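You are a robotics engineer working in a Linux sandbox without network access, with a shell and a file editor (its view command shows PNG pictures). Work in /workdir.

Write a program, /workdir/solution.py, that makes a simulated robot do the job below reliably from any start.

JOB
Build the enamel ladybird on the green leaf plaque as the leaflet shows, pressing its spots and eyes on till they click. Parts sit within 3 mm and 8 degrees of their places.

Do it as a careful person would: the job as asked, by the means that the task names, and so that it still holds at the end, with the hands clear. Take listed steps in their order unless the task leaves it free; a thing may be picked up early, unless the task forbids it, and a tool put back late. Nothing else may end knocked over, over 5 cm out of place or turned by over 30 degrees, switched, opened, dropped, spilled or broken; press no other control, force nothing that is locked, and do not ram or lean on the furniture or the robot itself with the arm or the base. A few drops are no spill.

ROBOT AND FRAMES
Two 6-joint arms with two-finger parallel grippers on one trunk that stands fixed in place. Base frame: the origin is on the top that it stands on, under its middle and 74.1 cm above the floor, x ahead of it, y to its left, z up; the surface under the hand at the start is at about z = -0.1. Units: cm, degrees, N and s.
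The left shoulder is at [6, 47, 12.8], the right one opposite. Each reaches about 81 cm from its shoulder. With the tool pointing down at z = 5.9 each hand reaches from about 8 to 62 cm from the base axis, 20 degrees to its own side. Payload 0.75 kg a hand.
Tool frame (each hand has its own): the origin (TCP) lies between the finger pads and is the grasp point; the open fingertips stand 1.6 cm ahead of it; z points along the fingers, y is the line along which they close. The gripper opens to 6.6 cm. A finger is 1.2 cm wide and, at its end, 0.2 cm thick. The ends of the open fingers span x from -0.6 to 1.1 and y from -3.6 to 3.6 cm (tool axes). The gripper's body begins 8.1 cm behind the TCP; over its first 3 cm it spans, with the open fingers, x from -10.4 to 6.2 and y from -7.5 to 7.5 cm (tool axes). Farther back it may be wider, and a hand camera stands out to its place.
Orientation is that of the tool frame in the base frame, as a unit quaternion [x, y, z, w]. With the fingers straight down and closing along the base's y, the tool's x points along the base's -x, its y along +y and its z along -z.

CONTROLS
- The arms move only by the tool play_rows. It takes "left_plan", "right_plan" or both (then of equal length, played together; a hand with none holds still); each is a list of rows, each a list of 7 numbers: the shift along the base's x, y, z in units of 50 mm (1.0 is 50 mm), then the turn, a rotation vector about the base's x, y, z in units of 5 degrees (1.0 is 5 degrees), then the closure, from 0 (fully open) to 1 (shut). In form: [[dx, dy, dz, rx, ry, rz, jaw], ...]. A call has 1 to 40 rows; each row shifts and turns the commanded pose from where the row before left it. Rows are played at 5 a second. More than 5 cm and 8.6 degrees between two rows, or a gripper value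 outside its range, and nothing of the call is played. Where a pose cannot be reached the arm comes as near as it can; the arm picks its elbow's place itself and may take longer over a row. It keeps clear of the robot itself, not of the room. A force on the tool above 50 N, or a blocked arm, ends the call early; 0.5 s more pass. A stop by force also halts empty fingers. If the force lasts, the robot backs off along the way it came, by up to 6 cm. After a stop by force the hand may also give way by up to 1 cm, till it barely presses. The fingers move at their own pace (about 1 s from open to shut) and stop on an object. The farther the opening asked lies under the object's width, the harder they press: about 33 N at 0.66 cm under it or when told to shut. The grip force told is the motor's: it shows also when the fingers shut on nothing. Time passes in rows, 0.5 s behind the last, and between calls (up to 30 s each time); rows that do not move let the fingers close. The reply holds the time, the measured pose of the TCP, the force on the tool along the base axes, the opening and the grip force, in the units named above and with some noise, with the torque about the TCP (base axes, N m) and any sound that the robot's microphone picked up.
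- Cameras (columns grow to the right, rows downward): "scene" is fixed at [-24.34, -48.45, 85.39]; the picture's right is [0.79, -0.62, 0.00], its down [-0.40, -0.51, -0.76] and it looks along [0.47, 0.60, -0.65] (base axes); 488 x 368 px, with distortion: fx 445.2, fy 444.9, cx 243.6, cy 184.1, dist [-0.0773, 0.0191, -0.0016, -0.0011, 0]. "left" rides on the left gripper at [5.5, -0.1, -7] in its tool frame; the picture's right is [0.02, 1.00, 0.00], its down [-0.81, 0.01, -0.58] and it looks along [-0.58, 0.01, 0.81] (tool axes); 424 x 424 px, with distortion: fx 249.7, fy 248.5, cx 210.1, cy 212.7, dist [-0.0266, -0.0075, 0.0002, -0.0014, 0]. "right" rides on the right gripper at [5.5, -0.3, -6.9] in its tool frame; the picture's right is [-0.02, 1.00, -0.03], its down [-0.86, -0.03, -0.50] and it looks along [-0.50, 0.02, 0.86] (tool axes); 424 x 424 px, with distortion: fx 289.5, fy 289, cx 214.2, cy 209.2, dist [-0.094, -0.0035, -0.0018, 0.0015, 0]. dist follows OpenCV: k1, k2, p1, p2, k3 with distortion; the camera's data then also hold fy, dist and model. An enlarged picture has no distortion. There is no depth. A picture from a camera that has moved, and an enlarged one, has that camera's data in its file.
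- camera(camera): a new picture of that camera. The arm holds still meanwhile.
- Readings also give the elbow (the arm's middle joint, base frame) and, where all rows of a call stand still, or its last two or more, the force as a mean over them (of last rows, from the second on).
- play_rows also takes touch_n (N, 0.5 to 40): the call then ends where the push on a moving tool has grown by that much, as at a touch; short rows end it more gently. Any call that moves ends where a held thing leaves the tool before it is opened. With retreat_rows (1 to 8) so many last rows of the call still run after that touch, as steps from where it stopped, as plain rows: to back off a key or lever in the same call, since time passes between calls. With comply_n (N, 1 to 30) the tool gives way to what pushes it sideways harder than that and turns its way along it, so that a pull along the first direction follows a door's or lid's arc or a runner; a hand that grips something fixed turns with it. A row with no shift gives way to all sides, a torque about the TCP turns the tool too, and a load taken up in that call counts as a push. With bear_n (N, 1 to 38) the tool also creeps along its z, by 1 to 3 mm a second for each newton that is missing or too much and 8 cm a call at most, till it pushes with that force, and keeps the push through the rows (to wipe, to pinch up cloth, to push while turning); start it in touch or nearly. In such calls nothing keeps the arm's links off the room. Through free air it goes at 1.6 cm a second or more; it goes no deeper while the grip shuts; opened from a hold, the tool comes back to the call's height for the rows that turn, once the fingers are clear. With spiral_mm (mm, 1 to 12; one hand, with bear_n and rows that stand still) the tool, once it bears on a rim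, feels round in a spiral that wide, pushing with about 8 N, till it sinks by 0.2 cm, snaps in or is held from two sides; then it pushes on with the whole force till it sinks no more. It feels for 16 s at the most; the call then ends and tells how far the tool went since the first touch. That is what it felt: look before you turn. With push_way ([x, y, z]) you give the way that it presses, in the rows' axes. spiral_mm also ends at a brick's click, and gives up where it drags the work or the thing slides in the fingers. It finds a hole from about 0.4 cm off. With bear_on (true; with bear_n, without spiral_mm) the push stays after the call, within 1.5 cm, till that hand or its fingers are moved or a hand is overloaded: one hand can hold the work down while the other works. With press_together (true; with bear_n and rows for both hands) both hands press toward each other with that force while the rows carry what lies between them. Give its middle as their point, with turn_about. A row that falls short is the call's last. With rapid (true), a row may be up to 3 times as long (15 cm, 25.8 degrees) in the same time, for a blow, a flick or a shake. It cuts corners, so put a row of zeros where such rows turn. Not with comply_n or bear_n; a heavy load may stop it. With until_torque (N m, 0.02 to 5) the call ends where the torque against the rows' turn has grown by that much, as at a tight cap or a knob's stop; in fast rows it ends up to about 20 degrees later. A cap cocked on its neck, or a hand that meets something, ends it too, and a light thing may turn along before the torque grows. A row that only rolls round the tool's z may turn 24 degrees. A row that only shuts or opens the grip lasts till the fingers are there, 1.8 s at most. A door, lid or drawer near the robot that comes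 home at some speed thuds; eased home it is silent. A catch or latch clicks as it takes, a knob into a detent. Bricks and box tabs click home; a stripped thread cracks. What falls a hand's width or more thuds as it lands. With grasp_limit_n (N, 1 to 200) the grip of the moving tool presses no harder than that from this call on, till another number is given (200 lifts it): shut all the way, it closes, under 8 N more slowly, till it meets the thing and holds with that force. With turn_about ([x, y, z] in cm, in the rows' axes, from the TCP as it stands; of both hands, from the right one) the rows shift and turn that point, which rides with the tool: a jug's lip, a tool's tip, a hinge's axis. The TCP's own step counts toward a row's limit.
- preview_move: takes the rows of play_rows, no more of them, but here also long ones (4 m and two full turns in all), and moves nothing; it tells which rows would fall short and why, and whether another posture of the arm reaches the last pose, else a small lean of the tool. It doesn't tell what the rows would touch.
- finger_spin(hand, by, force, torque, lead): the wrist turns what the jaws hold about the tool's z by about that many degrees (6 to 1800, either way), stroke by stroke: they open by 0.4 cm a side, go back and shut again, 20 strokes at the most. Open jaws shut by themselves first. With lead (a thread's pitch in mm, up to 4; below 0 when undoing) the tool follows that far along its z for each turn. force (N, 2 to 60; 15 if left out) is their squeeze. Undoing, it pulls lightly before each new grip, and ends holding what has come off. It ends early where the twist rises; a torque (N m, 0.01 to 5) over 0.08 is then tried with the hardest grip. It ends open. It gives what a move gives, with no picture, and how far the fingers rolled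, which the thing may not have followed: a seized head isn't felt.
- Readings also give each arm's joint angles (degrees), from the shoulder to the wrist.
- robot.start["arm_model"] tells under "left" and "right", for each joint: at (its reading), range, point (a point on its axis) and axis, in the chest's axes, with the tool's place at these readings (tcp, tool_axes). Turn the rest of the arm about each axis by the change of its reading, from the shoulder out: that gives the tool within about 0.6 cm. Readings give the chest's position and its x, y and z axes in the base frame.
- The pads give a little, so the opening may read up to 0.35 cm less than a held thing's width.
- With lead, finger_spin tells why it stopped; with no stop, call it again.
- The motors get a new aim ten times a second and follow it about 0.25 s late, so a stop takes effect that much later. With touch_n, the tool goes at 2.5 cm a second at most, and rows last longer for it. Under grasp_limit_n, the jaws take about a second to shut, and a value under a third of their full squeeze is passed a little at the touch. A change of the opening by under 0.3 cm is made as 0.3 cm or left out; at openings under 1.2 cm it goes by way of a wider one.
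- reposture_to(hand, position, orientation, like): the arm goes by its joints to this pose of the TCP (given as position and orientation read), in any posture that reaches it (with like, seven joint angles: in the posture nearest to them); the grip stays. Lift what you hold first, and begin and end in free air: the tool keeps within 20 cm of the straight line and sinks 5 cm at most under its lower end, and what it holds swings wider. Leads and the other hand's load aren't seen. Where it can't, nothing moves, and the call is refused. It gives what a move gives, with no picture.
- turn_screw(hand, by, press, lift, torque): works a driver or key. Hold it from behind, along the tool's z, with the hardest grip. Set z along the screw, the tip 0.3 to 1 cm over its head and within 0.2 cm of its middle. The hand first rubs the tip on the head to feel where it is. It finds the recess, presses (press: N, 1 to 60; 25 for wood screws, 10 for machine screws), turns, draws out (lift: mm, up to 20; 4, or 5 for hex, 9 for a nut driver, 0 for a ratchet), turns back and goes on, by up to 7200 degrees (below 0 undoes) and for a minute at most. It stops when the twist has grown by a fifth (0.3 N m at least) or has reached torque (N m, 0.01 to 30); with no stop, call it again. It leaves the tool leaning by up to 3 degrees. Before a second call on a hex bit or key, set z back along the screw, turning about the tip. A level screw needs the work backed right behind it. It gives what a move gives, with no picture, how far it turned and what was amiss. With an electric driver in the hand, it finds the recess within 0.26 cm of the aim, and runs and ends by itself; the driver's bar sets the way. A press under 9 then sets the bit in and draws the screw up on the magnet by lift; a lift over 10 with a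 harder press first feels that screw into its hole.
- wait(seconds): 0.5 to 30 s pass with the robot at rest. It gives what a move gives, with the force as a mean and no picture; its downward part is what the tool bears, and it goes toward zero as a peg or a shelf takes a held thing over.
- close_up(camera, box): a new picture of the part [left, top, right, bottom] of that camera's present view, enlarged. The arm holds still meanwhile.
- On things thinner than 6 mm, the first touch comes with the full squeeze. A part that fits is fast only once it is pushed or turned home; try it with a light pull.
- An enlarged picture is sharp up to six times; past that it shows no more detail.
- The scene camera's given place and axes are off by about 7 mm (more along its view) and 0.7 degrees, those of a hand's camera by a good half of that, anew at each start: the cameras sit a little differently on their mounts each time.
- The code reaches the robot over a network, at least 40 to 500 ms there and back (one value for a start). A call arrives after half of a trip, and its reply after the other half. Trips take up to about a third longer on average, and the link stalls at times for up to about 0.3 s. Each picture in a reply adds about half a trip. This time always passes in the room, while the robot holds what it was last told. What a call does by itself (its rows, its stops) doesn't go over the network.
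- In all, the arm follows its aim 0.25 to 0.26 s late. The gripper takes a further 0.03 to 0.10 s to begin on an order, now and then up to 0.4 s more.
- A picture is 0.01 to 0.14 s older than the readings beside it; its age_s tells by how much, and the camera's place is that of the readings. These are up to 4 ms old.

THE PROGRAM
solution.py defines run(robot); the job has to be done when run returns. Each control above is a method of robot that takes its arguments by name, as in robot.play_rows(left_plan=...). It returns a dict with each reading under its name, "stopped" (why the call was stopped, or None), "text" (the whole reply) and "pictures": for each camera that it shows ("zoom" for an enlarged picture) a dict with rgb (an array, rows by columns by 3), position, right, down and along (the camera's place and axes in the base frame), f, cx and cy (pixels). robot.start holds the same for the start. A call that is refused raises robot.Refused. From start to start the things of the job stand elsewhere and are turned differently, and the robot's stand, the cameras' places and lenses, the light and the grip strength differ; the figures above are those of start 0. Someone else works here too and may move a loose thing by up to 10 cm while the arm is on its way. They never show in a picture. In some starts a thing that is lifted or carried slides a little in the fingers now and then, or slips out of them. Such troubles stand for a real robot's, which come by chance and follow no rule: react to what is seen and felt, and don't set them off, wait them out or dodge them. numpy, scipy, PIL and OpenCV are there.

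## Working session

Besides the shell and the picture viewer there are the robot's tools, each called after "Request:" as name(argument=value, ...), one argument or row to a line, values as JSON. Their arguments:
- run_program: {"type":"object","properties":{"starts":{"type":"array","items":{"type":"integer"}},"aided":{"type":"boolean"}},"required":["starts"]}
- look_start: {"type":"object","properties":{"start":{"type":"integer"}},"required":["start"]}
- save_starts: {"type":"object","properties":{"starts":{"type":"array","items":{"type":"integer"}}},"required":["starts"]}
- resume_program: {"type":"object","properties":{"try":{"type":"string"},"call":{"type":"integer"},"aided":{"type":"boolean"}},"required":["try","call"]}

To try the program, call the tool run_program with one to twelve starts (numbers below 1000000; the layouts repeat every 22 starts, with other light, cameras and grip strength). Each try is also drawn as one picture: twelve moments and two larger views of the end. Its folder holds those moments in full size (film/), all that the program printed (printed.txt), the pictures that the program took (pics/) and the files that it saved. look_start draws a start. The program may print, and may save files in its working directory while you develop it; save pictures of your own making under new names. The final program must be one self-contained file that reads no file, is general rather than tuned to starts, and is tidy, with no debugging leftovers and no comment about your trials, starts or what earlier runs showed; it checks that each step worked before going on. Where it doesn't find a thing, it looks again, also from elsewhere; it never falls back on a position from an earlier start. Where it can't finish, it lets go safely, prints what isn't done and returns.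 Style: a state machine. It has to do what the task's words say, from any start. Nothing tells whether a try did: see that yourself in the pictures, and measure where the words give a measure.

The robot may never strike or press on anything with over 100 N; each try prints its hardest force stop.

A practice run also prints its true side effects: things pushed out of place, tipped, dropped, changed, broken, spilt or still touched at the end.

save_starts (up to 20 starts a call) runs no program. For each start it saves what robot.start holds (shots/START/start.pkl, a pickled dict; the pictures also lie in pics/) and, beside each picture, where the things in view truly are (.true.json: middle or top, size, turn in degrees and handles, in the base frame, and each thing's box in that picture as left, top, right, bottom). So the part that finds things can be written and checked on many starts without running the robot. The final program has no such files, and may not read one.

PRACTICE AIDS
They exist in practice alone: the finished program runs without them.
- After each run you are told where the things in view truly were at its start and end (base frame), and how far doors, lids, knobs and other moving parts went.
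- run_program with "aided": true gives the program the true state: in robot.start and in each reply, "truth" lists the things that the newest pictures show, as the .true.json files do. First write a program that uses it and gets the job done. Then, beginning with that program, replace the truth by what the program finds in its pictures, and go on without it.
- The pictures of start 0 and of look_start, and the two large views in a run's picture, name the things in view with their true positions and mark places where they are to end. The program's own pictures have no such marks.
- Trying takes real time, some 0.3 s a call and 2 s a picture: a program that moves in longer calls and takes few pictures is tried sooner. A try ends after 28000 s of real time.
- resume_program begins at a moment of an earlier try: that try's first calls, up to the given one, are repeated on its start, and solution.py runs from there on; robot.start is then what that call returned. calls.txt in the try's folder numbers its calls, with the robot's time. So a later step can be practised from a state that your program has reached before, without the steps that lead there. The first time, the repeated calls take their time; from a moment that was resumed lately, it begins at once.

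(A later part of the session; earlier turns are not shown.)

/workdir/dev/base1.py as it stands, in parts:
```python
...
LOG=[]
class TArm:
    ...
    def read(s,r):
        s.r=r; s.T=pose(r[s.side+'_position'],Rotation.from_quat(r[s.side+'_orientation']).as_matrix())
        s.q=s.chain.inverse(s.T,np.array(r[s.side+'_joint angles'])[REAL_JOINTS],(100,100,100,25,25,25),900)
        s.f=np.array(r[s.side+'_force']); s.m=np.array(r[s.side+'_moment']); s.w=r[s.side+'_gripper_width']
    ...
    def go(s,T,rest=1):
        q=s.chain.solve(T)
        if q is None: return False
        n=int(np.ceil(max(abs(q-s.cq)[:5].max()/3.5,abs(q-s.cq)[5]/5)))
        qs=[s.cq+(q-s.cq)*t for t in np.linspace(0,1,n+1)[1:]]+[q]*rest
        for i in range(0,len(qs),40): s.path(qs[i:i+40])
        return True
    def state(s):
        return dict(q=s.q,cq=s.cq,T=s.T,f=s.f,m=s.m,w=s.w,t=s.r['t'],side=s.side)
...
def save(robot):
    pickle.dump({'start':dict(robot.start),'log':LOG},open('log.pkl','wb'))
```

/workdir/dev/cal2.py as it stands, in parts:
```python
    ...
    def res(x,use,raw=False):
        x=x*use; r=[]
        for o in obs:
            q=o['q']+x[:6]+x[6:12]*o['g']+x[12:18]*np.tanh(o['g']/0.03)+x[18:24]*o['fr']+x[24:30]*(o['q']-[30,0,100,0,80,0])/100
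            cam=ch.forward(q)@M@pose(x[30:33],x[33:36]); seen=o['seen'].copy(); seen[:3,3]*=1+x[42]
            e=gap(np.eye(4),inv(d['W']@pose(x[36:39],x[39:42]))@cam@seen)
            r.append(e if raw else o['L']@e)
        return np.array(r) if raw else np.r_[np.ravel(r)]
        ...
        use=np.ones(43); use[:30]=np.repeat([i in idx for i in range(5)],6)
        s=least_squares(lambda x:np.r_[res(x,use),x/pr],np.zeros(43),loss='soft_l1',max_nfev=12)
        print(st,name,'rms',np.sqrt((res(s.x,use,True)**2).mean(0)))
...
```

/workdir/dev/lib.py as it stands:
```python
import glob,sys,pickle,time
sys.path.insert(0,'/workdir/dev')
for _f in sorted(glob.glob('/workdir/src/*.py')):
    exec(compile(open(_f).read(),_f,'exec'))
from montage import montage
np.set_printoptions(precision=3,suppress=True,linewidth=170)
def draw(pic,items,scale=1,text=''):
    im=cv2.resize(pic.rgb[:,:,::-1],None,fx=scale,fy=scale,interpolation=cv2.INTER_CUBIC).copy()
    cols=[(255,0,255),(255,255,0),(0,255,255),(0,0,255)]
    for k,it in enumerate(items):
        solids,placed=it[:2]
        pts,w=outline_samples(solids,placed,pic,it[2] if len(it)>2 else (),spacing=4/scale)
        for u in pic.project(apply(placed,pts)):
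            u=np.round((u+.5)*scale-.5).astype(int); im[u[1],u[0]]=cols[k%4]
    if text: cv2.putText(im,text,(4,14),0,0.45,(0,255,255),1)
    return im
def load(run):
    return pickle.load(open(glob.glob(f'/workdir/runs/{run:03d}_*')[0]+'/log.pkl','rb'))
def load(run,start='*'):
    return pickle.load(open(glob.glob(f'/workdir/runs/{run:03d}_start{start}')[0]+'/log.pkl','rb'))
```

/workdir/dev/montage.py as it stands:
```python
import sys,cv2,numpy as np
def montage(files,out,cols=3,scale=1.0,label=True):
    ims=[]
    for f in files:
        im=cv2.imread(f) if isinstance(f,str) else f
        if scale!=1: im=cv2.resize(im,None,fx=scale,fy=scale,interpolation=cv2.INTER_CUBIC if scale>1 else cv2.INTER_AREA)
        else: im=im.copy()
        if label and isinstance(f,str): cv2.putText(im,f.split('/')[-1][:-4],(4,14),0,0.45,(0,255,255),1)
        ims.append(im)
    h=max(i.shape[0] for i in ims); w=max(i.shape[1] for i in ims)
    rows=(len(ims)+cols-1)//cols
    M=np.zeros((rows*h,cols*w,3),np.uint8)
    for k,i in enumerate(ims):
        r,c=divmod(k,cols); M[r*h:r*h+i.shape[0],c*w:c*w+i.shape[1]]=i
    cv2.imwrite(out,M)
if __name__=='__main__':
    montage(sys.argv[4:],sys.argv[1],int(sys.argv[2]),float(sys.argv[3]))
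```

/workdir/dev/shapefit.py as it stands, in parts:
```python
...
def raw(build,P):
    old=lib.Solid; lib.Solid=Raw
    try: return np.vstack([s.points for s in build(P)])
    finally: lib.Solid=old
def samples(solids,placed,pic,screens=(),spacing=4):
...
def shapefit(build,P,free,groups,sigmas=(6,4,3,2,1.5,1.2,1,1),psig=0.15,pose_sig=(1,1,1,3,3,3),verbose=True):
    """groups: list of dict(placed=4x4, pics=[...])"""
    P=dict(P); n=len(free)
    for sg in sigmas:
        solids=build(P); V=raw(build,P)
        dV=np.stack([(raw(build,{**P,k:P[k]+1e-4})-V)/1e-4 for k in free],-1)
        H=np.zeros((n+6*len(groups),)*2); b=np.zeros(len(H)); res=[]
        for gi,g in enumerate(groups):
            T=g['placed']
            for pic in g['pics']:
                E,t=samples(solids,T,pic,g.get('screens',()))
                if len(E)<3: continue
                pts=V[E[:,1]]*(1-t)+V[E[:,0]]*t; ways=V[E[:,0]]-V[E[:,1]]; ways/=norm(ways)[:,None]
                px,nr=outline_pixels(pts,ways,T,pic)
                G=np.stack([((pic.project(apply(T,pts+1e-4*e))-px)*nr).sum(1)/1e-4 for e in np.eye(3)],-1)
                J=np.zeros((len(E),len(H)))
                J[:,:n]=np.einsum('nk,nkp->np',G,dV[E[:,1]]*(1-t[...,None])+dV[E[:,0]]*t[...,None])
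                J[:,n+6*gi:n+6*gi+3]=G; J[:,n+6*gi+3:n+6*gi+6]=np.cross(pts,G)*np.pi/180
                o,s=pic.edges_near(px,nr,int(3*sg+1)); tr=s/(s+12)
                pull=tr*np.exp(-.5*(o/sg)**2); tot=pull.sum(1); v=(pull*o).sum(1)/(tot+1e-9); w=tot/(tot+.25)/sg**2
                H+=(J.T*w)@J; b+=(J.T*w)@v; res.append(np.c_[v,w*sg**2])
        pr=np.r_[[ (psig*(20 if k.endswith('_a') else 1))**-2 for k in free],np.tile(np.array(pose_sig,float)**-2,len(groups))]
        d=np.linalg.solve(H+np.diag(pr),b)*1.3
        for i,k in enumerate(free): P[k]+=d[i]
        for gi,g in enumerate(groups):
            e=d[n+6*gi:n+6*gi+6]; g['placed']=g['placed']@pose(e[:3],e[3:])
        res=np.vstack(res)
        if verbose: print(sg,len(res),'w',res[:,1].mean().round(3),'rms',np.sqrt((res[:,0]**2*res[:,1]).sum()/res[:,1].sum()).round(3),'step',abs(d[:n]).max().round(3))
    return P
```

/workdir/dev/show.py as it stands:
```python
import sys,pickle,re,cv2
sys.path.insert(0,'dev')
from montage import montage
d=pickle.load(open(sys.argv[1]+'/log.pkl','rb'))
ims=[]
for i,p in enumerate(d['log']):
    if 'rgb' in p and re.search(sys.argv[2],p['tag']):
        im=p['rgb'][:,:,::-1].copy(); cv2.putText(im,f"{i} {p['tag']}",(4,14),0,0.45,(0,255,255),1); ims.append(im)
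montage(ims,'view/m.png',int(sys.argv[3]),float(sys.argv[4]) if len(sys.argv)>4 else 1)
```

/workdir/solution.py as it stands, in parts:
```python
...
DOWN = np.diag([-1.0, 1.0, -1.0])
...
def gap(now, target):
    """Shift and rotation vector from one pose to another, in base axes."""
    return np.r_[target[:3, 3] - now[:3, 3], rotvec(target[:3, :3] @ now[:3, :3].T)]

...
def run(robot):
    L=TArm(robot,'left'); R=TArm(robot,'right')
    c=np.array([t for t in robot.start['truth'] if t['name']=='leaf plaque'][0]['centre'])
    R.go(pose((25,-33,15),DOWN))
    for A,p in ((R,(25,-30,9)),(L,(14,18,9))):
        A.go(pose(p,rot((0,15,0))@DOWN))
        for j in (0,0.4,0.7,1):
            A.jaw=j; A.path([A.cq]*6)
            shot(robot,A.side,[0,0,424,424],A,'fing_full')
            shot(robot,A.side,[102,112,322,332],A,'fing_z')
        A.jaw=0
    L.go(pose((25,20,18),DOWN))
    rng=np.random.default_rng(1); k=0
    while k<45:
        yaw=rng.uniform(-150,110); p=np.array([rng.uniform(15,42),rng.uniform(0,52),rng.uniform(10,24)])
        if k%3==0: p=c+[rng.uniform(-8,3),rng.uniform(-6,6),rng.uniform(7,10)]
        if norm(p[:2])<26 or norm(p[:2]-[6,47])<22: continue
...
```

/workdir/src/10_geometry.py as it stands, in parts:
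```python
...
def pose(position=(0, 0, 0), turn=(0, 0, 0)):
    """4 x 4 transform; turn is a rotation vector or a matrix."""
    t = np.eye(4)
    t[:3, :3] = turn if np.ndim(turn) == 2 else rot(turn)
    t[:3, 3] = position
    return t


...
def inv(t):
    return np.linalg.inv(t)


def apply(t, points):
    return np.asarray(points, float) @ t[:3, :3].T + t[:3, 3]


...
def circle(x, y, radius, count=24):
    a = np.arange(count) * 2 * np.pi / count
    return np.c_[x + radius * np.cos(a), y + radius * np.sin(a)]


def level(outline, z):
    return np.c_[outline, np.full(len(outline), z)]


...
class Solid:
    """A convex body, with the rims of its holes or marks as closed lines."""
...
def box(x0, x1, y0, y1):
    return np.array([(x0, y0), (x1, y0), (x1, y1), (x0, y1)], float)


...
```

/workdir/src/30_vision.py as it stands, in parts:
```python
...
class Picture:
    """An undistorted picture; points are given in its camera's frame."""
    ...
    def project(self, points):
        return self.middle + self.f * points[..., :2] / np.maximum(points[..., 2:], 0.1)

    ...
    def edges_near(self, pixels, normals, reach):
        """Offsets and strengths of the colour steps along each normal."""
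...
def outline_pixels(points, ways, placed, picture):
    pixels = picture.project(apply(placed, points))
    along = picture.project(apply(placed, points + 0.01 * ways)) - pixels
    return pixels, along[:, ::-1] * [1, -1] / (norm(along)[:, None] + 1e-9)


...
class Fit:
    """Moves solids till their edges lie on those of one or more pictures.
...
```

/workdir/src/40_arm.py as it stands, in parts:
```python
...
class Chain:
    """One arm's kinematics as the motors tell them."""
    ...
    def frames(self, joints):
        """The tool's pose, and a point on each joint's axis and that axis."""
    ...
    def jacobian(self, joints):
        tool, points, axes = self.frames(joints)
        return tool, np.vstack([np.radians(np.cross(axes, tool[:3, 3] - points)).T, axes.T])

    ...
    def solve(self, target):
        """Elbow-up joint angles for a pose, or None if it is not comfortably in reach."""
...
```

```bash
cd /workdir; python3 - <<'EOF'
s=open('dev/cal2.py').read()
s=s.replace("s=least_squares(lambda x:np.r_[res(x,use),x/pr],np.zeros(43),loss='soft_l1',max_nfev=12)","""class s: x=np.zeros(43)
        for it in range(5):
            r=res(s.x,use); J=np.stack([(res(s.x+e*1e-4,use)-r)/1e-4 if u else 0*r for e,u in zip(np.eye(43),use)],-1)
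            w=np.repeat(1/(1+(r.reshape(-1,6)**2).sum(1)/(20 if it>1 else 1e9)),6)
            s.x=s.x-np.linalg.solve((J.T*w)@J+np.diag(pr**-2),(J.T*w)@r+s.x/pr**2)
        print('chi',np.median((r.reshape(-1,6)**2).sum(1)),end=' ')""")
open('dev/cal2.py','w').write(s)
EOF
python3 dev/cal2.py
```

```text
chi 2.3342781195569495 6 off rms [0.034 0.05  0.05  0.172 0.189 0.111]
chi 2.6980039679650716 6 off+sag rms [0.034 0.05  0.051 0.176 0.189 0.112]
chi 2.7342793466407382 6 +play rms [0.034 0.049 0.051 0.177 0.189 0.113]
[[ 0.796  0.335  0.029 -2.581  0.271  0.564]
 [ 0.    -0.005 -0.042 -0.248 -0.091  0.003]
 [ 0.     0.037  0.003  0.011  0.005 -0.022]
 [ 0.     0.     0.     0.     0.     0.   ]
 [ 0.     0.     0.     0.     0.     0.   ]
 [-0.312  0.221 -1.168 -0.299  0.291  0.221]
 [-0.101  0.171 -0.057 -0.022  0.004  0.156]] -0.0007163346601271534
chi 2.4474424816195084 6 +fric rms [0.034 0.049 0.051 0.176 0.189 0.113]
chi 2.487825282574536 6 +gain rms [0.031 0.05  0.053 0.183 0.192 0.115]
[[ 0.8    0.21  -0.422 -2.578  0.336  0.561]
 [ 0.     0.041  0.062 -0.257 -0.556  0.009]
 [ 0.     0.023 -0.047  0.011  0.008 -0.002]
 [-0.016 -0.009  0.001 -0.024 -0.001 -0.014]
 [-0.017 -0.315  0.181  0.048 -0.221  0.012]
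 [-0.314  0.227 -1.184 -0.268  0.297  0.229]
 [-0.075  0.124 -0.041 -0.021  0.004  0.161]] 0.00031950799644659203
chi 2.5236010449299258 7 off rms [0.016 0.017 0.038 0.136 0.149 0.066]
chi 2.007726371758294 7 off+sag rms [0.015 0.017 0.036 0.123 0.136 0.067]
chi 2.0042004952153594 7 +play rms [0.015 0.017 0.036 0.123 0.135 0.067]
[[ 0.971 -0.19  -0.274 -1.449 -0.996  1.969]
 [ 0.     0.02   0.124  0.223 -0.048 -0.011]
 [ 0.    -0.021 -0.03   0.009 -0.005 -0.025]
 [ 0.     0.     0.     0.     0.     0.   ]
 [ 0.     0.     0.     0.     0.     0.   ]
 [ 0.186  0.019  0.516 -0.315 -0.22  -0.221]
 [ 0.096 -0.012  0.     0.026 -0.019 -0.552]] 7.803659204034312e-05
chi 2.111812859474294 7 +fric rms [0.015 0.016 0.037 0.121 0.135 0.067]
chi 1.9232940305717374 7 +gain rms [0.015 0.015 0.034 0.121 0.134 0.068]
[[ 0.951 -0.35   0.085 -1.447 -0.991  1.952]
 [ 0.     0.027  0.046 -0.181  0.053 -0.025]
 [ 0.    -0.039  0.009  0.014 -0.003 -0.001]
 [ 0.018  0.004 -0.001  0.024 -0.018  0.036]
 [ 0.123 -0.203 -0.303 -0.484 -0.19  -0.022]
 [ 0.184  0.003  0.55  -0.321 -0.226 -0.224]
 [ 0.017  0.018  0.033  0.027 -0.013 -0.564]] -0.0016207424412229912
chi 3.15189984920893 9 off rms [0.021 0.02  0.039 0.189 0.163 0.059]
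chi 2.6751535176876247 9 off+sag rms [0.021 0.022 0.03  0.2   0.184 0.056]
chi 3.0005898049655144 9 +play rms [0.02  0.022 0.03  0.201 0.183 0.056]
[[ 0.585  0.98  -0.379 -3.108  1.926 -4.667]
 [ 0.    -0.046 -0.024 -0.261 -0.224  0.009]
 [ 0.     0.109 -0.042 -0.003  0.032  0.005]
 [ 0.     0.     0.     0.     0.     0.   ]
 [ 0.     0.     0.     0.     0.     0.   ]
 [-0.422 -0.013 -0.513 -0.04   0.027  0.167]
 [-0.029  0.355 -0.093 -0.025  0.04   0.576]] 0.00295760367341517
chi 2.7821486157827504 9 +fric rms [0.02  0.021 0.03  0.204 0.182 0.055]
chi 2.7180479727236464 9 +gain rms [0.021 0.023 0.033 0.211 0.188 0.068]
[[ 0.712  1.317 -0.778 -3.101  1.829 -4.637]
 [ 0.    -0.065  0.059  0.134 -0.544  0.022]
 [ 0.     0.146 -0.086 -0.005  0.034 -0.008]
 [-0.015 -0.017 -0.02  -0.04  -0.008 -0.012]
 [-0.538 -0.147 -0.039  0.517 -0.046 -0.004]
 [-0.422  0.036 -0.556 -0.02   0.032  0.171]
 [-0.028  0.251 -0.095 -0.026  0.041  0.606]] 0.0009347409429120409
```

```bash
cd /workdir
cat >> dev/lib.py <<'EOF'
def plot(series,w=600,h=300,text=''):
    im=np.full((h,w,3),255,np.uint8); A=np.vstack([np.c_[x,y] for x,y in series]); lo,hi=A.min(0),A.max(0)+1e-9
    for (x,y),c in zip(series,[(0,0,0),(0,0,255),(255,0,0),(0,160,0),(200,0,200),(0,160,200)]):
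        u=(np.c_[x,y]-lo)/(hi-lo)*[w-20,-(h-30)]+[10,h-10]
        cv2.polylines(im,[u.astype(np.int32)],False,c,1,cv2.LINE_AA)
        for p in u.astype(int): cv2.circle(im,tuple(map(int,p)),2,c,-1)
    cv2.putText(im,f'{text} x {lo[0]:.2f}..{hi[0]:.2f} y {lo[1]:.2f}..{hi[1]:.2f}',(4,14),0,0.45,(0,0,0),1)
    return im
EOF
cat > dev/ramp.py <<'EOF'
from lib import *
d=pickle.load(open('dev/cal1.pkl','rb'))[6]; ch=Chain(d['start'],'left'); ims=[]
for j in range(6):
    A=[o for o in d['all'] if o['tag']==f'ramp{j}']; q=np.array([o['q'] for o in A]); c=np.array([o['cq'] for o in A])
    O=[o for o in d['obs'] if o['tag']==f'ramp{j}']
    T,pts,ax=ch.frames(O[0]['q'])
    X=np.array([0,0,2.]); Xw=apply(O[0]['told']@O[0]['seen'],X)
    if j==5: X=np.array([-6,0,2.]); Xw=apply(O[0]['told']@O[0]['seen'],X)
    v=-np.radians(np.cross(ax[j],Xw-pts[j]))
    tru=np.array([(apply(O[0]['told']@o['seen'],X)-Xw)@v/(v@v) for o in O]); qo=np.array([o['q'][j] for o in O]); tru+=np.mean(qo-tru)
    tq=np.array([(ch.jacobian(o['q'])[1].T@np.r_[o['f']*.573,o['m']])[j] for o in A])
    k=np.polyfit(c[:,j]-q[:,j],tq,1); print(j,k,np.std(tq-np.polyval(k,c[:,j]-q[:,j])),(c-q)[:,j].min(),(c-q)[:,j].max())
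    ims.append(plot([(c[:,j],q[:,j]),([o['cq'][j] for o in O],tru)],450,350,text=f'j{j}'))
montage(ims,'view/m1.png',3)
EOF
python3 dev/ramp.py; python3 dev/show.py runs/007_start7 'fing_z' 4 1
```

```text
0 [-0.77  -0.231] 0.21733094445127707 -0.7792084310918739 0.11281898848540806
1 [-1.347 -0.215] 0.34998731360867197 -1.052048110805618 0.5219194415197386
2 [-5.201 -2.763] 0.9528786264772879 -1.3531596931400856 -0.2015522990321017
3 [-0.368  0.327] 0.10937128067615198 0.5504048406466393 1.5096238641899569
4 [-1.351  0.191] 0.4203580946324835 -0.31843918692068485 0.7085467652211435
5 [-0.225 -0.193] 0.06012594286846443 -1.6317275143303576 -0.02971752797981253
```

View /workdir/view/m1.png

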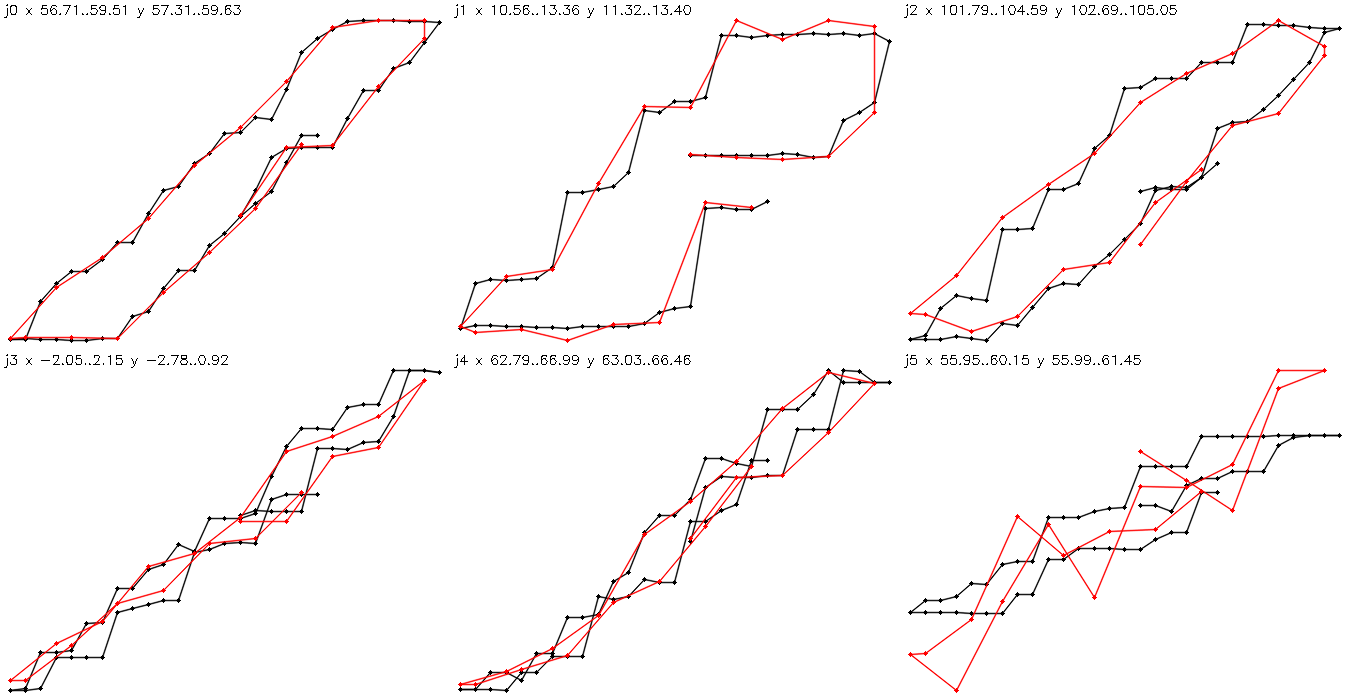

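View /workdir/view/m.png

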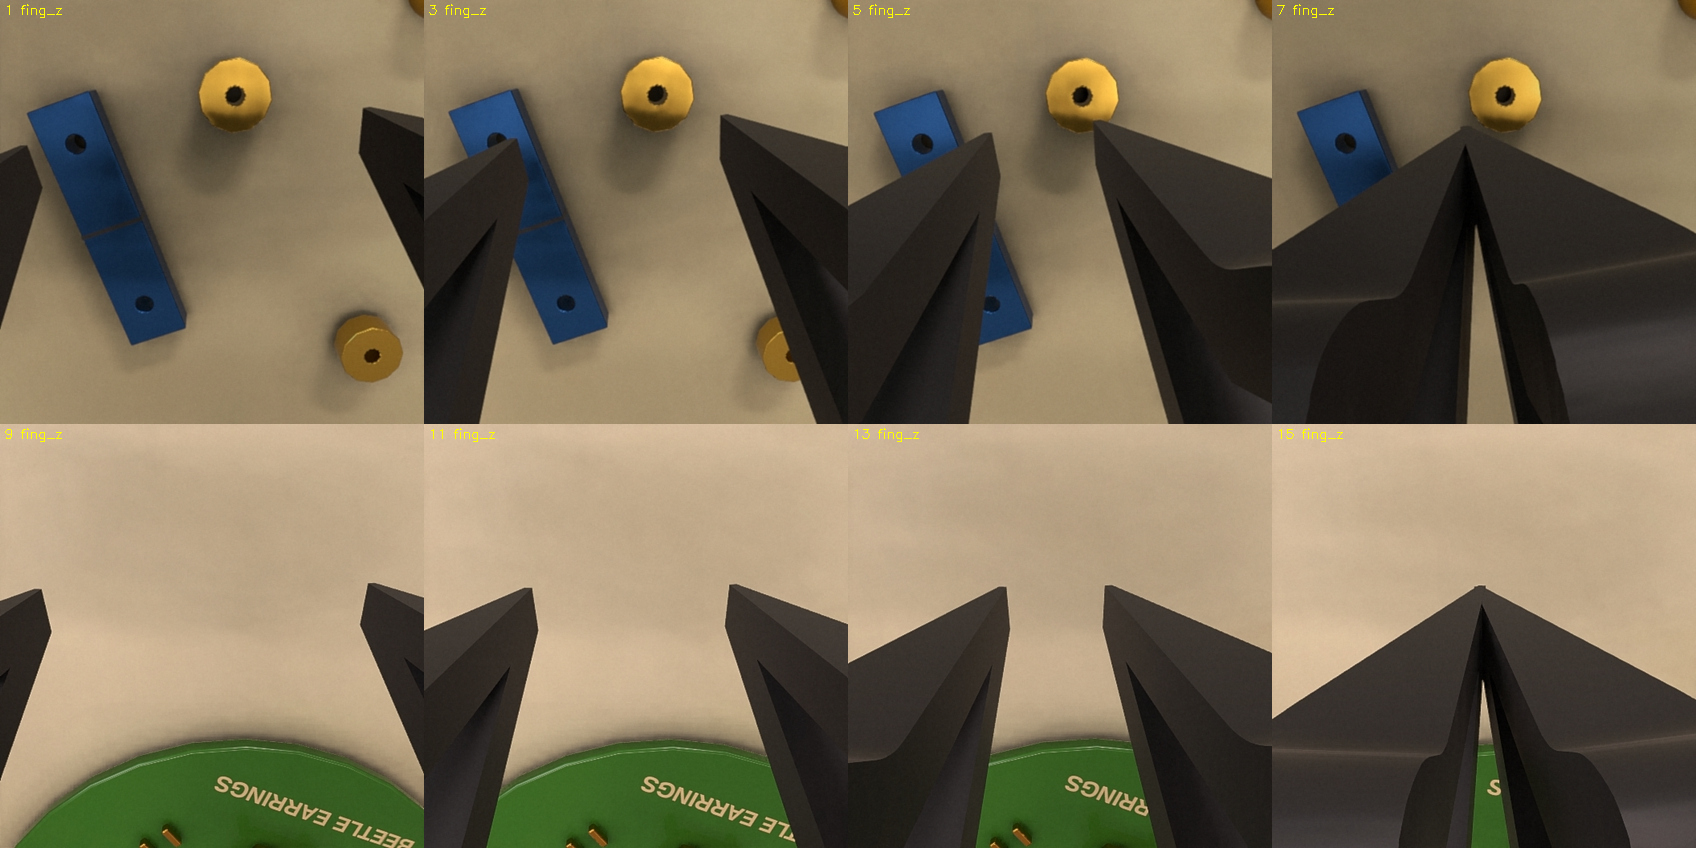

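```bash
cd /workdir
cat > dev/fit_finger.py <<'EOF'
from shapefit import *
d=pickle.load(open('dev/cal1.pkl','rb'))[6]
for j in range(6):
    q=np.array([o['q'] for o in d['all'] if o['tag']==f'ramp{j}']); print(j,np.ptp(q,axis=0))
def fingers(P,w):
    out=[]
    for sg in (1,-1):
        y=w/2+P['g']
        tip=level(box(-P['hw'],P['hw'],sg*y,sg*(y+P['t'])),1.6)
        base=level(np.array([(P['x0'],sg*(y+P['y0'])),(P['x1'],sg*(y+P['y0'])),(P['x1'],sg*(y+P['y1'])),(P['x0'],sg*(y+P['y1']))]),-1.4)
        out.append(lib.Solid(np.vstack([tip,base])))
    return out
P=dict(g=0,hw=0.6,t=0.17,x0=-0.6,x1=1.4,y0=0.15,y1=1.4)
sets=[]
for st in (6,7,9):
    d=load(7,st)
    for side in ('left','right'):
        L=[p for p in d['log'] if p['tag']=='fing_z' and p['cam']==side]
        F=[p for p in d['log'] if p['tag']=='fing_full' and p['cam']==side]
        pics=[Picture(p) for p in L]; M=inv(L[0]['arm']['T'])@pics[0].told
        print([p['arm']['w'] for p in L])
        f=Fit(fingers(P,L[1]['arm']['w']),[pics[1]],lambda x:[inv(M)@pose(x)],[.5]*3,slack=1.2,blur=.25)
        sets.append(dict(pics=pics[:3],w=[p['arm']['w'] for p in L],M=M,x=np.r_[f.x,0,0,0],full=Picture(F[1]))); print(f.x,f.support)
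keys=list(P); n=len(keys)
for sg in (12,10,8,8,6,6,4,4,3,3,2,2,1.5,1,1,1):
    H=np.zeros((n+36,n+36)); b=np.zeros(n+36); R=[]
    for gi,g in enumerate(sets):
        T=inv(g['M'])@pose(g['x'][:3],g['x'][3:])
        for pic,w in zip(g['pics'],g['w']):
            bd=lambda P:fingers(P,w); V=raw(bd,P); dV=np.stack([(raw(bd,{**P,k:P[k]+1e-4})-V)/1e-4 for k in keys],-1)
            E,t=samples(bd(P),T,pic,spacing=2); pts=V[E[:,1]]*(1-t)+V[E[:,0]]*t; ways=V[E[:,0]]-V[E[:,1]]
            px,nr=outline_pixels(pts,ways,T,pic)
            G=np.stack([((pic.project(apply(T,pts+1e-4*e))-px)*nr).sum(1)/1e-4 for e in np.eye(3)],-1)
            J=np.zeros((len(E),len(H))); J[:,:n]=np.einsum('nk,nkp->np',G,dV[E[:,1]]*(1-t[...,None])+dV[E[:,0]]*t[...,None])
            J[:,n+6*gi:n+6*gi+3]=G; J[:,n+6*gi+3:n+6*gi+6]=np.cross(pts,G)*np.pi/180
            o,s=pic.edges_near(px,nr,int(3*sg+1)); tr=s/(s+12); pull=tr*np.exp(-.5*(o/sg)**2); tot=pull.sum(1); v=(pull*o).sum(1)/(tot+1e-9); w=tot/(tot+.25)/sg**2*.1
            H+=(J.T*w)@J; b+=(J.T*w)@v; R.append(np.c_[v,w])
    pr=np.r_[[.2**-2]*n,np.tile(np.array([.4]*3+[.3]*3)**-2,6)]; x=np.r_[[0]*n,np.ravel([g['x'] for g in sets])]
    dd=np.linalg.solve(H+np.diag(pr),b-pr*x)
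    for i,k in enumerate(keys): P[k]+=dd[i]
    for gi,g in enumerate(sets): g['x']=g['x']+dd[n+6*gi:n+6*gi+6]
R=np.vstack(R); print(np.sqrt((R[:,0]**2*R[:,1]).sum()/R[:,1].sum()),R[:,1].mean())
print({k:round(float(v),3) for k,v in P.items()}); print(np.sqrt(np.diag(inv(H+np.diag(pr))))[:n+6])
for g in sets: print(g['x'])
ims=[]
for g in sets[::2]:
    T=inv(g['M'])@pose(g['x'][:3],g['x'][3:])
    ims+=[draw(p,[(fingers(P,g['w'][1]),T)]) for p in (g['pics'][1],g['full'])]
montage(ims[::2]+ims[1::2],'view/m.png',3)
EOF
python3 dev/fit_finger.py
```

```text
0 [2.31  0.421 0.576 0.195 0.655 0.472]
1 [0.264 1.92  0.062 0.417 0.939 0.507]
2 [0.08  0.454 2.328 0.314 0.734 0.233]
3 [0.113 0.077 0.556 3.703 0.792 0.522]
4 [0.039 0.055 0.098 0.706 3.43  0.258]
5 [0.052 0.063 0.051 0.373 0.606 3.039]
[6.6, 4.01, 1.99, 0.0]
[-0.258  0.342  1.011] 0.3347457627118644
[6.6, 4.01, 1.99, 0.0]
[ 0.057 -0.262  0.157] 0.3148936170212766
[6.59, 4.0, 2.0, 0.0]
[ 0.44  -0.24  -0.172] 0.26859504132231404
[6.59, 4.0, 2.0, 0.0]
[0.207 0.63  0.349] 0.24497991967871485
[6.6, 3.99, 2.01, 0.0]
[-0.114  0.425  0.295] 0.3875598086124402
[6.6, 3.99, 2.01, 0.0]
[0.182 0.311 0.236] 0.3442622950819672
0.7933477835527135 0.03563742075410409
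{'g': 0.061, 'hw': 0.467, 't': 0.167, 'x0': -0.925, 'x1': 1.313, 'y0': 0.045, 'y1': 0.908}
[0.004 0.007 0.014 0.017 0.012 0.005 0.01  0.013 0.006 0.027 0.17  0.23  0.138]
[-0.239  0.353  1.37  -0.36  -0.082  0.065]
[ 0.067 -0.264  0.534  0.302  0.115 -0.067]
[ 0.511 -0.21   0.017 -0.304  0.127  0.012]
[ 0.461  0.527  0.128  0.355 -0.079 -0.12 ]
[-0.139  0.436  0.681 -0.253 -0.032 -0.2  ]
[ 0.189  0.313  0.603  0.092 -0.095 -0.401]
```

View /workdir/view/m.png

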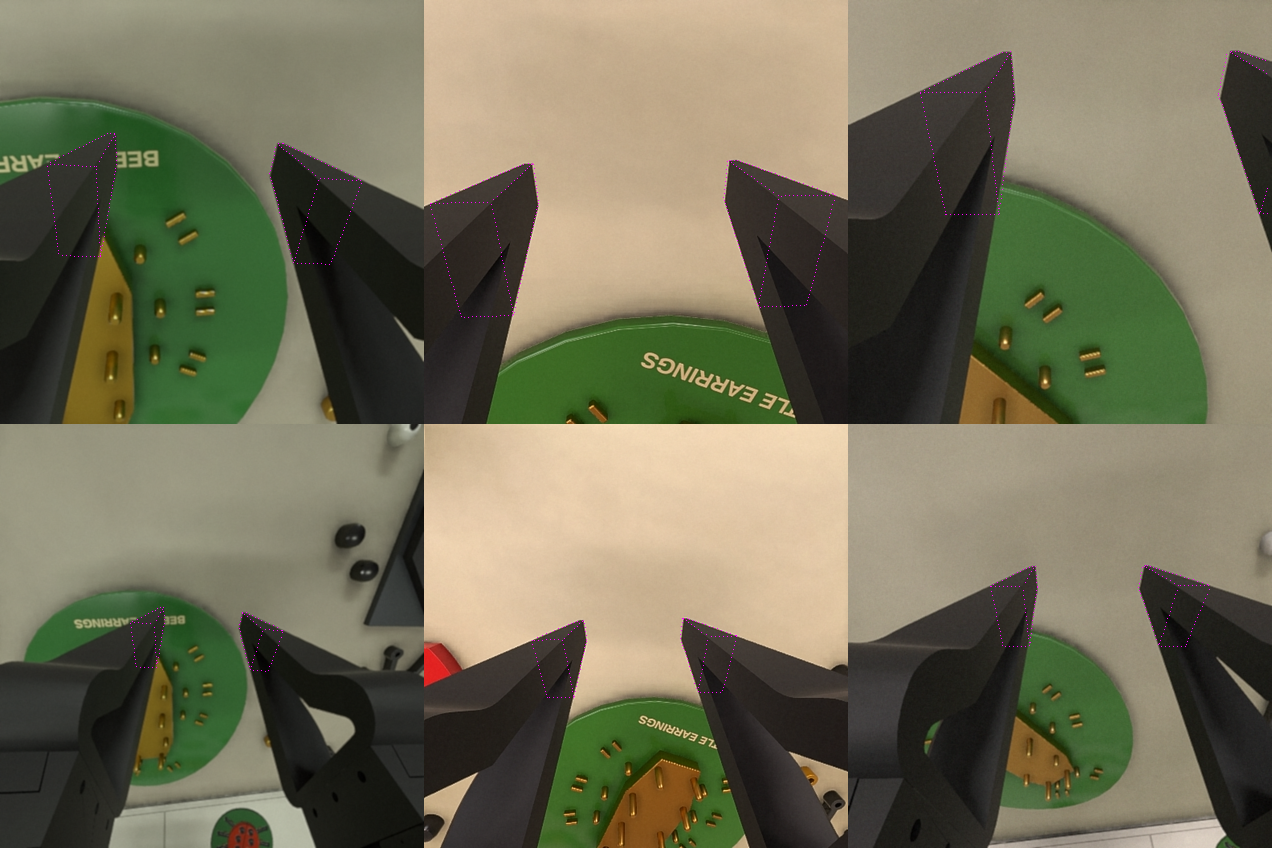

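```bash
cd /workdir
cat > dev/ramp2.py <<'EOF'
from lib import *
d=pickle.load(open('dev/cal1.pkl','rb'))[6]; ims=[]
for j in range(6):
    A=[o for o in d['all'] if o['tag']==f'ramp{j}']; q=np.array([o['q'] for o in A]); q-=q[0]; q[:,j]*=0.2
    ims.append(plot([(np.arange(len(q)),q[:,k]) for k in range(6)],500,300,text=f'j{j}'))
montage(ims,'view/m1.png',3)
EOF
python3 dev/ramp2.py
```

```text
(no output)
```

View /workdir/view/m1.png

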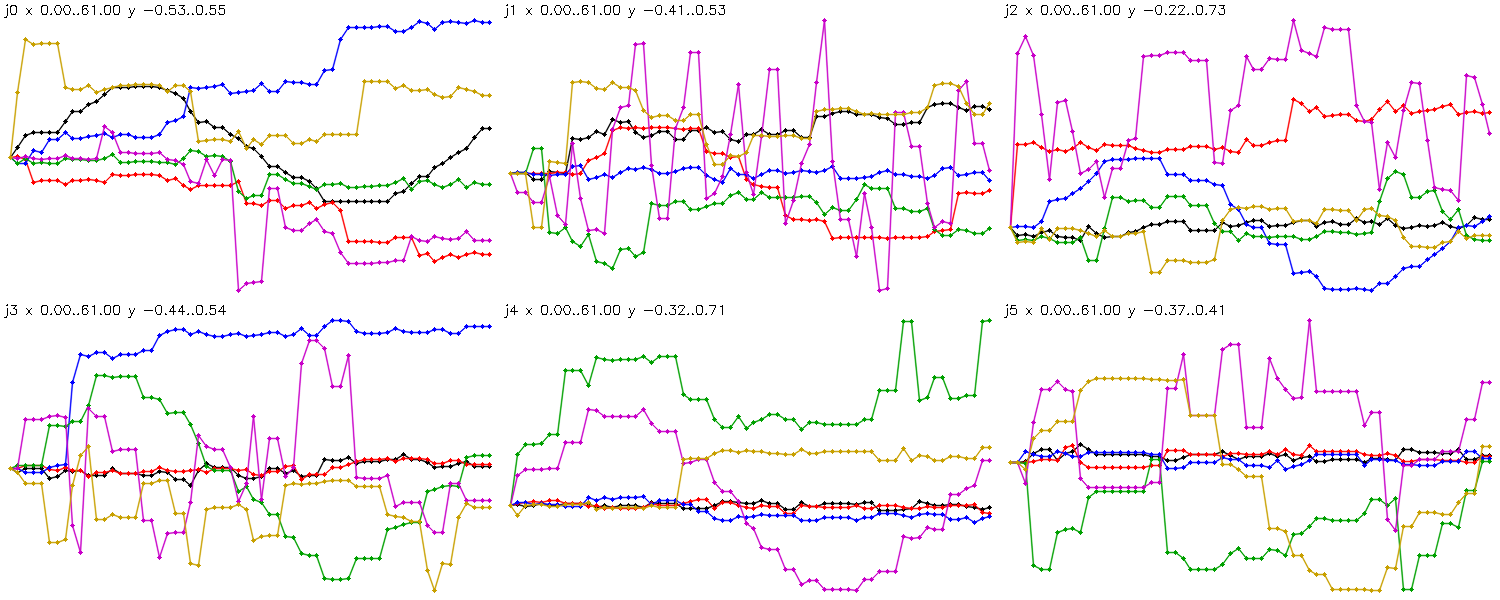

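```bash
cd /workdir; cat src/*.py dev/base1.py > solution.py; cat >> solution.py <<'EOF'
def run(robot):
    L=TArm(robot,'left'); R=TArm(robot,'right')
    R.go(pose((25,-33,15),DOWN))
    L.go(pose((35,15,9),DOWN),5)
    def row(d,tag,n=1,rest=0):
        r=robot.play_rows(left_plan=[[float(v)/5/n for v in d]+[0.]]*n+[[0.]*7]*rest); L.read(r); LOG.append(dict(tag=tag,arm=L.state(),d=np.array(d,float)))
    for i in range(20): row([0,0,0,0,0,0],'zero')
    for i in range(30): row([0.002*(-1)**i,0,0,0,0,0],'tinyx')
    for i in range(30): row([0,0,0,0.01*(-1)**i,0,0],'tinyr')
    for i in range(60): row([0.03,0,0,0,0,0],'x')
    for i in range(60): row([0,0,0.03,0,0,0],'z+')
    for i in range(60): row([0,0,-0.03,0,0,0],'z-')
    for i in range(60): row([0,0,0,0.05,0,0],'rx')
    for i in range(60): row([0,0,0,0,0,0.05],'rz')
    for i in range(60): row([0,0.03,0,0,0,0.001],'y+tinyr')
    for i in range(30): row([0,0,1.5*(-1)**i,0,0,0],'updown',3)
    for i in range(30): row([0,0,1.5*(-1)**i,0,0,0],'updown slow',15)
    for i in range(30): row([0,0,1.5*(-1)**i,0,0,0],'updown fast',1)
    save(robot)
EOF
cat > dev/ramp3.py <<'EOF'
from lib import *
d=load(8); ims=[]
tags=list(dict.fromkeys(p['tag'] for p in d['log']))
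for tag in tags:
    A=[p for p in d['log'] if p['tag']==tag]
    T=np.array([gap(A[0]['arm']['T'],p['arm']['T']) for p in A])
    if 'updown' in tag: T=T[1::2]-T[1]
    else: T-=np.cumsum([p['d'] for p in A],0)
    ims.append(plot([(np.arange(len(T)),T[:,k]/(1 if k<3 else 3)) for k in range(6)],450,250,text=tag))
    print(tag,np.diff([p['arm']['t'] for p in A]).mean())
montage(ims,'view/m1.png',4)
EOF
```

```text
(no output)
```

Request:
run_program(
  starts=[6],
)

```text
start 6: the program ran to its end; ended at 525 s after 532 calls; force stops 0; side effects: none; picture: runs/008_start6/film.png
truly, at the start (base frame, cm): leaf plaque middle [26.7, 13.7, 1.2], turned -87.0 degrees; ladybird leg middle [20.6, 45.7, -0.1], turned -21.0 degrees; ladybird leg middle [22.2, 41.4, -0.1], turned 12.0 degrees; ladybird leg middle [25.0, 38.3, -0.1], turned -7.0 degrees; ladybird leg middle [31.3, 47.8, -0.1], turned -6.0 degrees; ladybird leg middle [37.7, 43.9, -0.1], turned 20.0 degrees; ladybird leg middle [37.9, 38.5, -0.1], turned 10.0 degrees; ladybird feeler middle [30.8, 28.9, -0.1], turned 4.0 degrees; ladybird feeler middle [34.8, 33.8, -0.1], turned -2.0 degrees; right wing case middle [13.9, -4.0, -0.1], turned -65.0 degrees; left wing case middle [22.1, -15.1, -0.1], turned -87.0 degrees; ladybird collar middle [36.5, -6.4, -0.1], turned -99.0 degrees; ladybird head middle [32.5, -19.3, -0.1], turned -120.0 degrees; ladybird spot middle [46.8, -10.2, 0.1], turned 108.0 degrees; ladybird spot middle [36.4, -15.2, 0.1], turned 105.0 degrees; ladybird spot middle [8.9, 31.3, 0.1], turned 65.0 degrees
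truly, at the end (base frame, cm): leaf plaque middle [26.7, 13.7, 1.2], turned -87.0 degrees; ladybird leg middle [20.6, 45.7, -0.1], turned -21.0 degrees; ladybird leg middle [22.2, 41.4, -0.1], turned 12.0 degrees; ladybird leg middle [25.0, 38.3, -0.1], turned -7.0 degrees; ladybird leg middle [31.3, 47.8, -0.1], turned -6.0 degrees; ladybird leg middle [37.7, 43.9, -0.1], turned 20.0 degrees; ladybird leg middle [37.9, 38.5, -0.1], turned 10.0 degrees; ladybird feeler middle [30.8, 28.9, -0.1], turned 4.0 degrees; ladybird feeler middle [34.8, 33.8, -0.1], turned -2.0 degrees; right wing case middle [13.9, -4.0, -0.1], turned -65.0 degrees; left wing case middle [22.1, -15.1, -0.1], turned -87.0 degrees; ladybird collar middle [36.5, -6.4, -0.1], turned -99.0 degrees; ladybird head middle [32.5, -19.3, -0.1], turned -120.0 degrees; ladybird spot middle [46.8, -10.2, 0.1], turned 108.0 degrees; ladybird spot middle [36.4, -15.2, 0.1], turned 105.0 degrees; ladybird spot middle [8.9, 31.3, 0.1], turned 65.0 degrees
```

```bash
cd /workdir; python3 dev/ramp3.py
```

```text
zero 0.7894736842105264
tinyx 0.7862068965517243
tinyr 0.786206896551724
x 0.788135593220339
z+ 0.7915254237288134
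z- 0.7864406779661018
rx 0.7932203389830506
rz 0.7847457627118646
y+tinyr 0.7847457627118646
updown 1.1896551724137931
updown slow 3.586206896551724
updown fast 0.7862068965517245
```

View /workdir/view/m1.png

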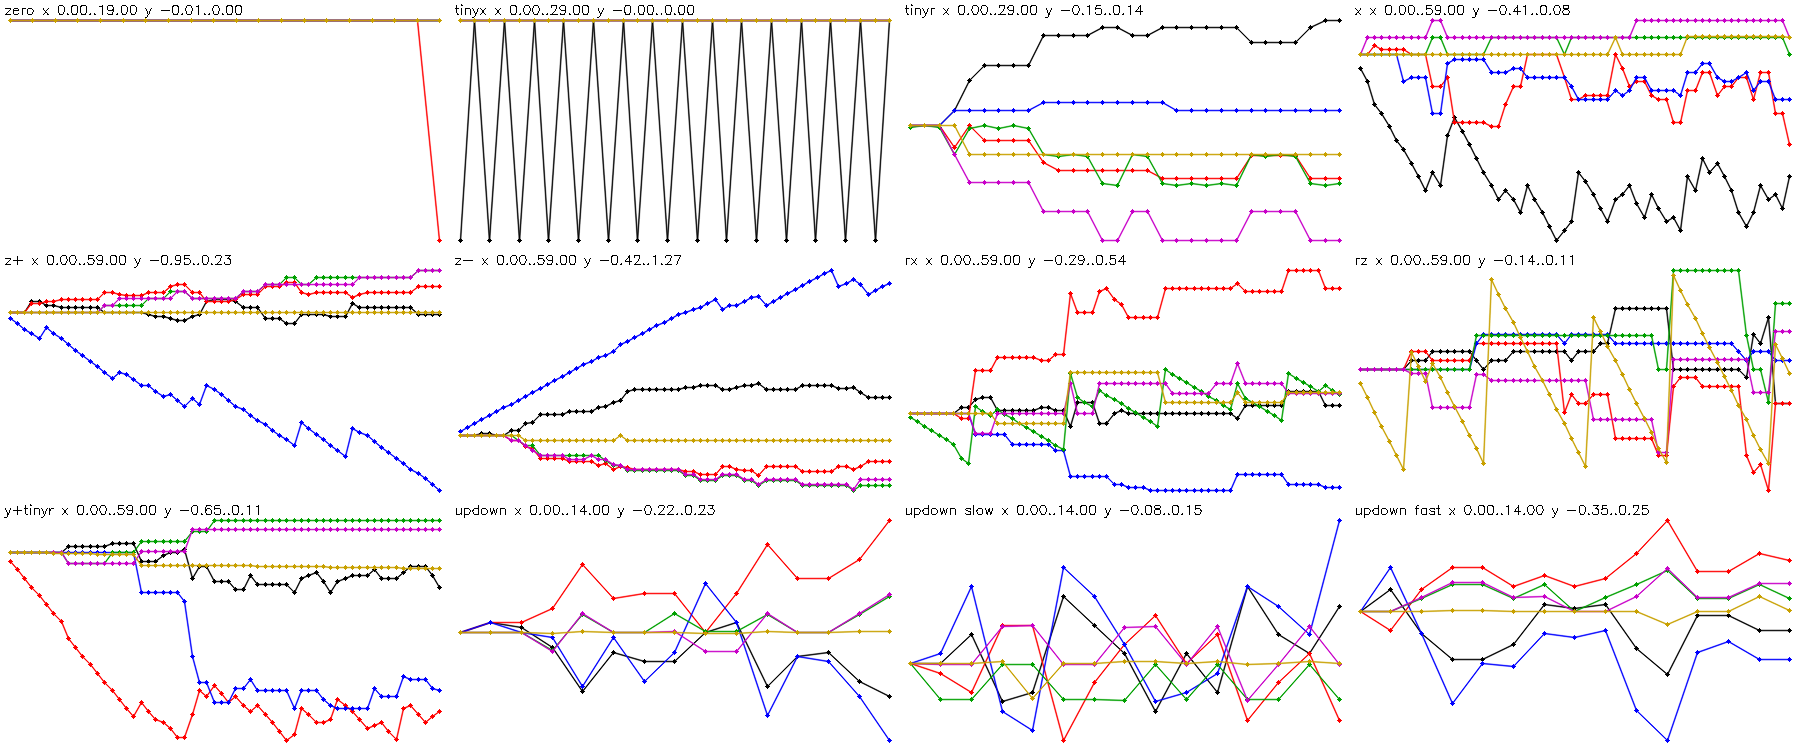

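```bash
cd /workdir
cat > dev/ramp4.py <<'EOF'
from lib import *
d=pickle.load(open('dev/cal1.pkl','rb')); ims=[]
def tq(ch,o):
    J=ch.jacobian(o['q'])[1]; return J.T@np.r_[o['f']*0.573,o['m']]
for st in (6,7,9):
    ch=Chain(d[st]['start'],'left'); A=[o for o in d[st]['all'] if o['side']=='left' and o['tag'][0] in 'c']
    T=np.array([tq(ch,o) for o in A]); E=np.array([o['cq']-o['q'] for o in A])
    print(st,'abs torque',np.median(abs(T),0),'hi',np.percentile(T,85,axis=0),'lo',np.percentile(T,15,axis=0))
    for j in range(6):
        X=np.array([np.r_[t[j],1,np.linalg.inv(ch.jacobian(o['q'])[1])[j]] for t,o in zip(T,A)]); k=np.linalg.lstsq(X,E[:,j],rcond=1e-3)[0]; print('   ',j,k[:2],np.std(X@k-E[:,j]))
ch=Chain(d[6]['start'],'left')
for j in range(6):
    A=[o for o in d[6]['all'] if o['tag']==f'ramp{j}']
    T=np.array([tq(ch,o) for o in A]); E=np.array([o['cq']-o['q'] for o in A])
    ims.append(plot([(E[:,j],T[:,j])],450,250,text=f'j{j}'))
d=load(8)
for tag in ('zero','tinyx','tinyr','y+tinyr','z-','z+'):
    A=[p['arm'] for p in d['log'] if p['tag']==tag]; T=np.array([tq(ch,o) for o in A])
    ims.append(plot([(np.arange(len(T)),T[:,k]) for k in range(6)],450,250,text=tag))
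montage(ims,'view/m1.png',3)
EOF
python3 dev/ramp4.py
```

```text
6 abs torque [0.373 0.659 2.673 0.126 1.715 0.106] hi [0.461 1.195 3.296 0.155 1.948 0.13 ] lo [-0.42  -0.274 -2.61  -0.226 -1.764 -0.101]
    0 [-0.23  -0.789] 0.40804361182291554
    1 [-0.12  -2.721] 0.6843134460290198
    2 [-0.205 -0.924] 0.5503889526947742
    3 [-0.927 -0.727] 0.6481012869274818
    4 [0.202 1.643] 0.6342116525112014
    5 [-1.177  1.001] 0.3994026026279821
7 abs torque [0.245 0.796 2.971 0.223 1.744 0.115] hi [0.451 1.702 3.533 0.296 1.929 0.127] lo [-0.441 -0.351 -3.017 -0.3   -1.804 -0.125]
    0 [-0.341 -0.314] 0.3640696551643186
    1 [-0.047 -5.064] 0.5802079547240993
    2 [-0.225 -1.592] 0.4196862383179284
    3 [-0.836  0.075] 0.515988069482779
    4 [0.074 0.727] 0.556199696616123
    5 [-1.194  0.953] 0.3652650600275265
9 abs torque [0.296 0.428 2.742 0.175 1.773 0.13 ] hi [0.412 1.227 3.436 0.333 2.251 0.159] lo [-0.362 -0.021 -2.772 -0.335 -1.787 -0.141]
    0 [-0.062  0.087] 0.3235289270283472
    1 [-0.005 -0.727] 0.562570133329247
    2 [-0.157 -1.504] 0.628280934556157
    3 [-1.435 -0.879] 0.586604151505385
    4 [-0.025  2.527] 0.7049564684969865
    5 [-0.783  0.063] 0.42912247101263956
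```

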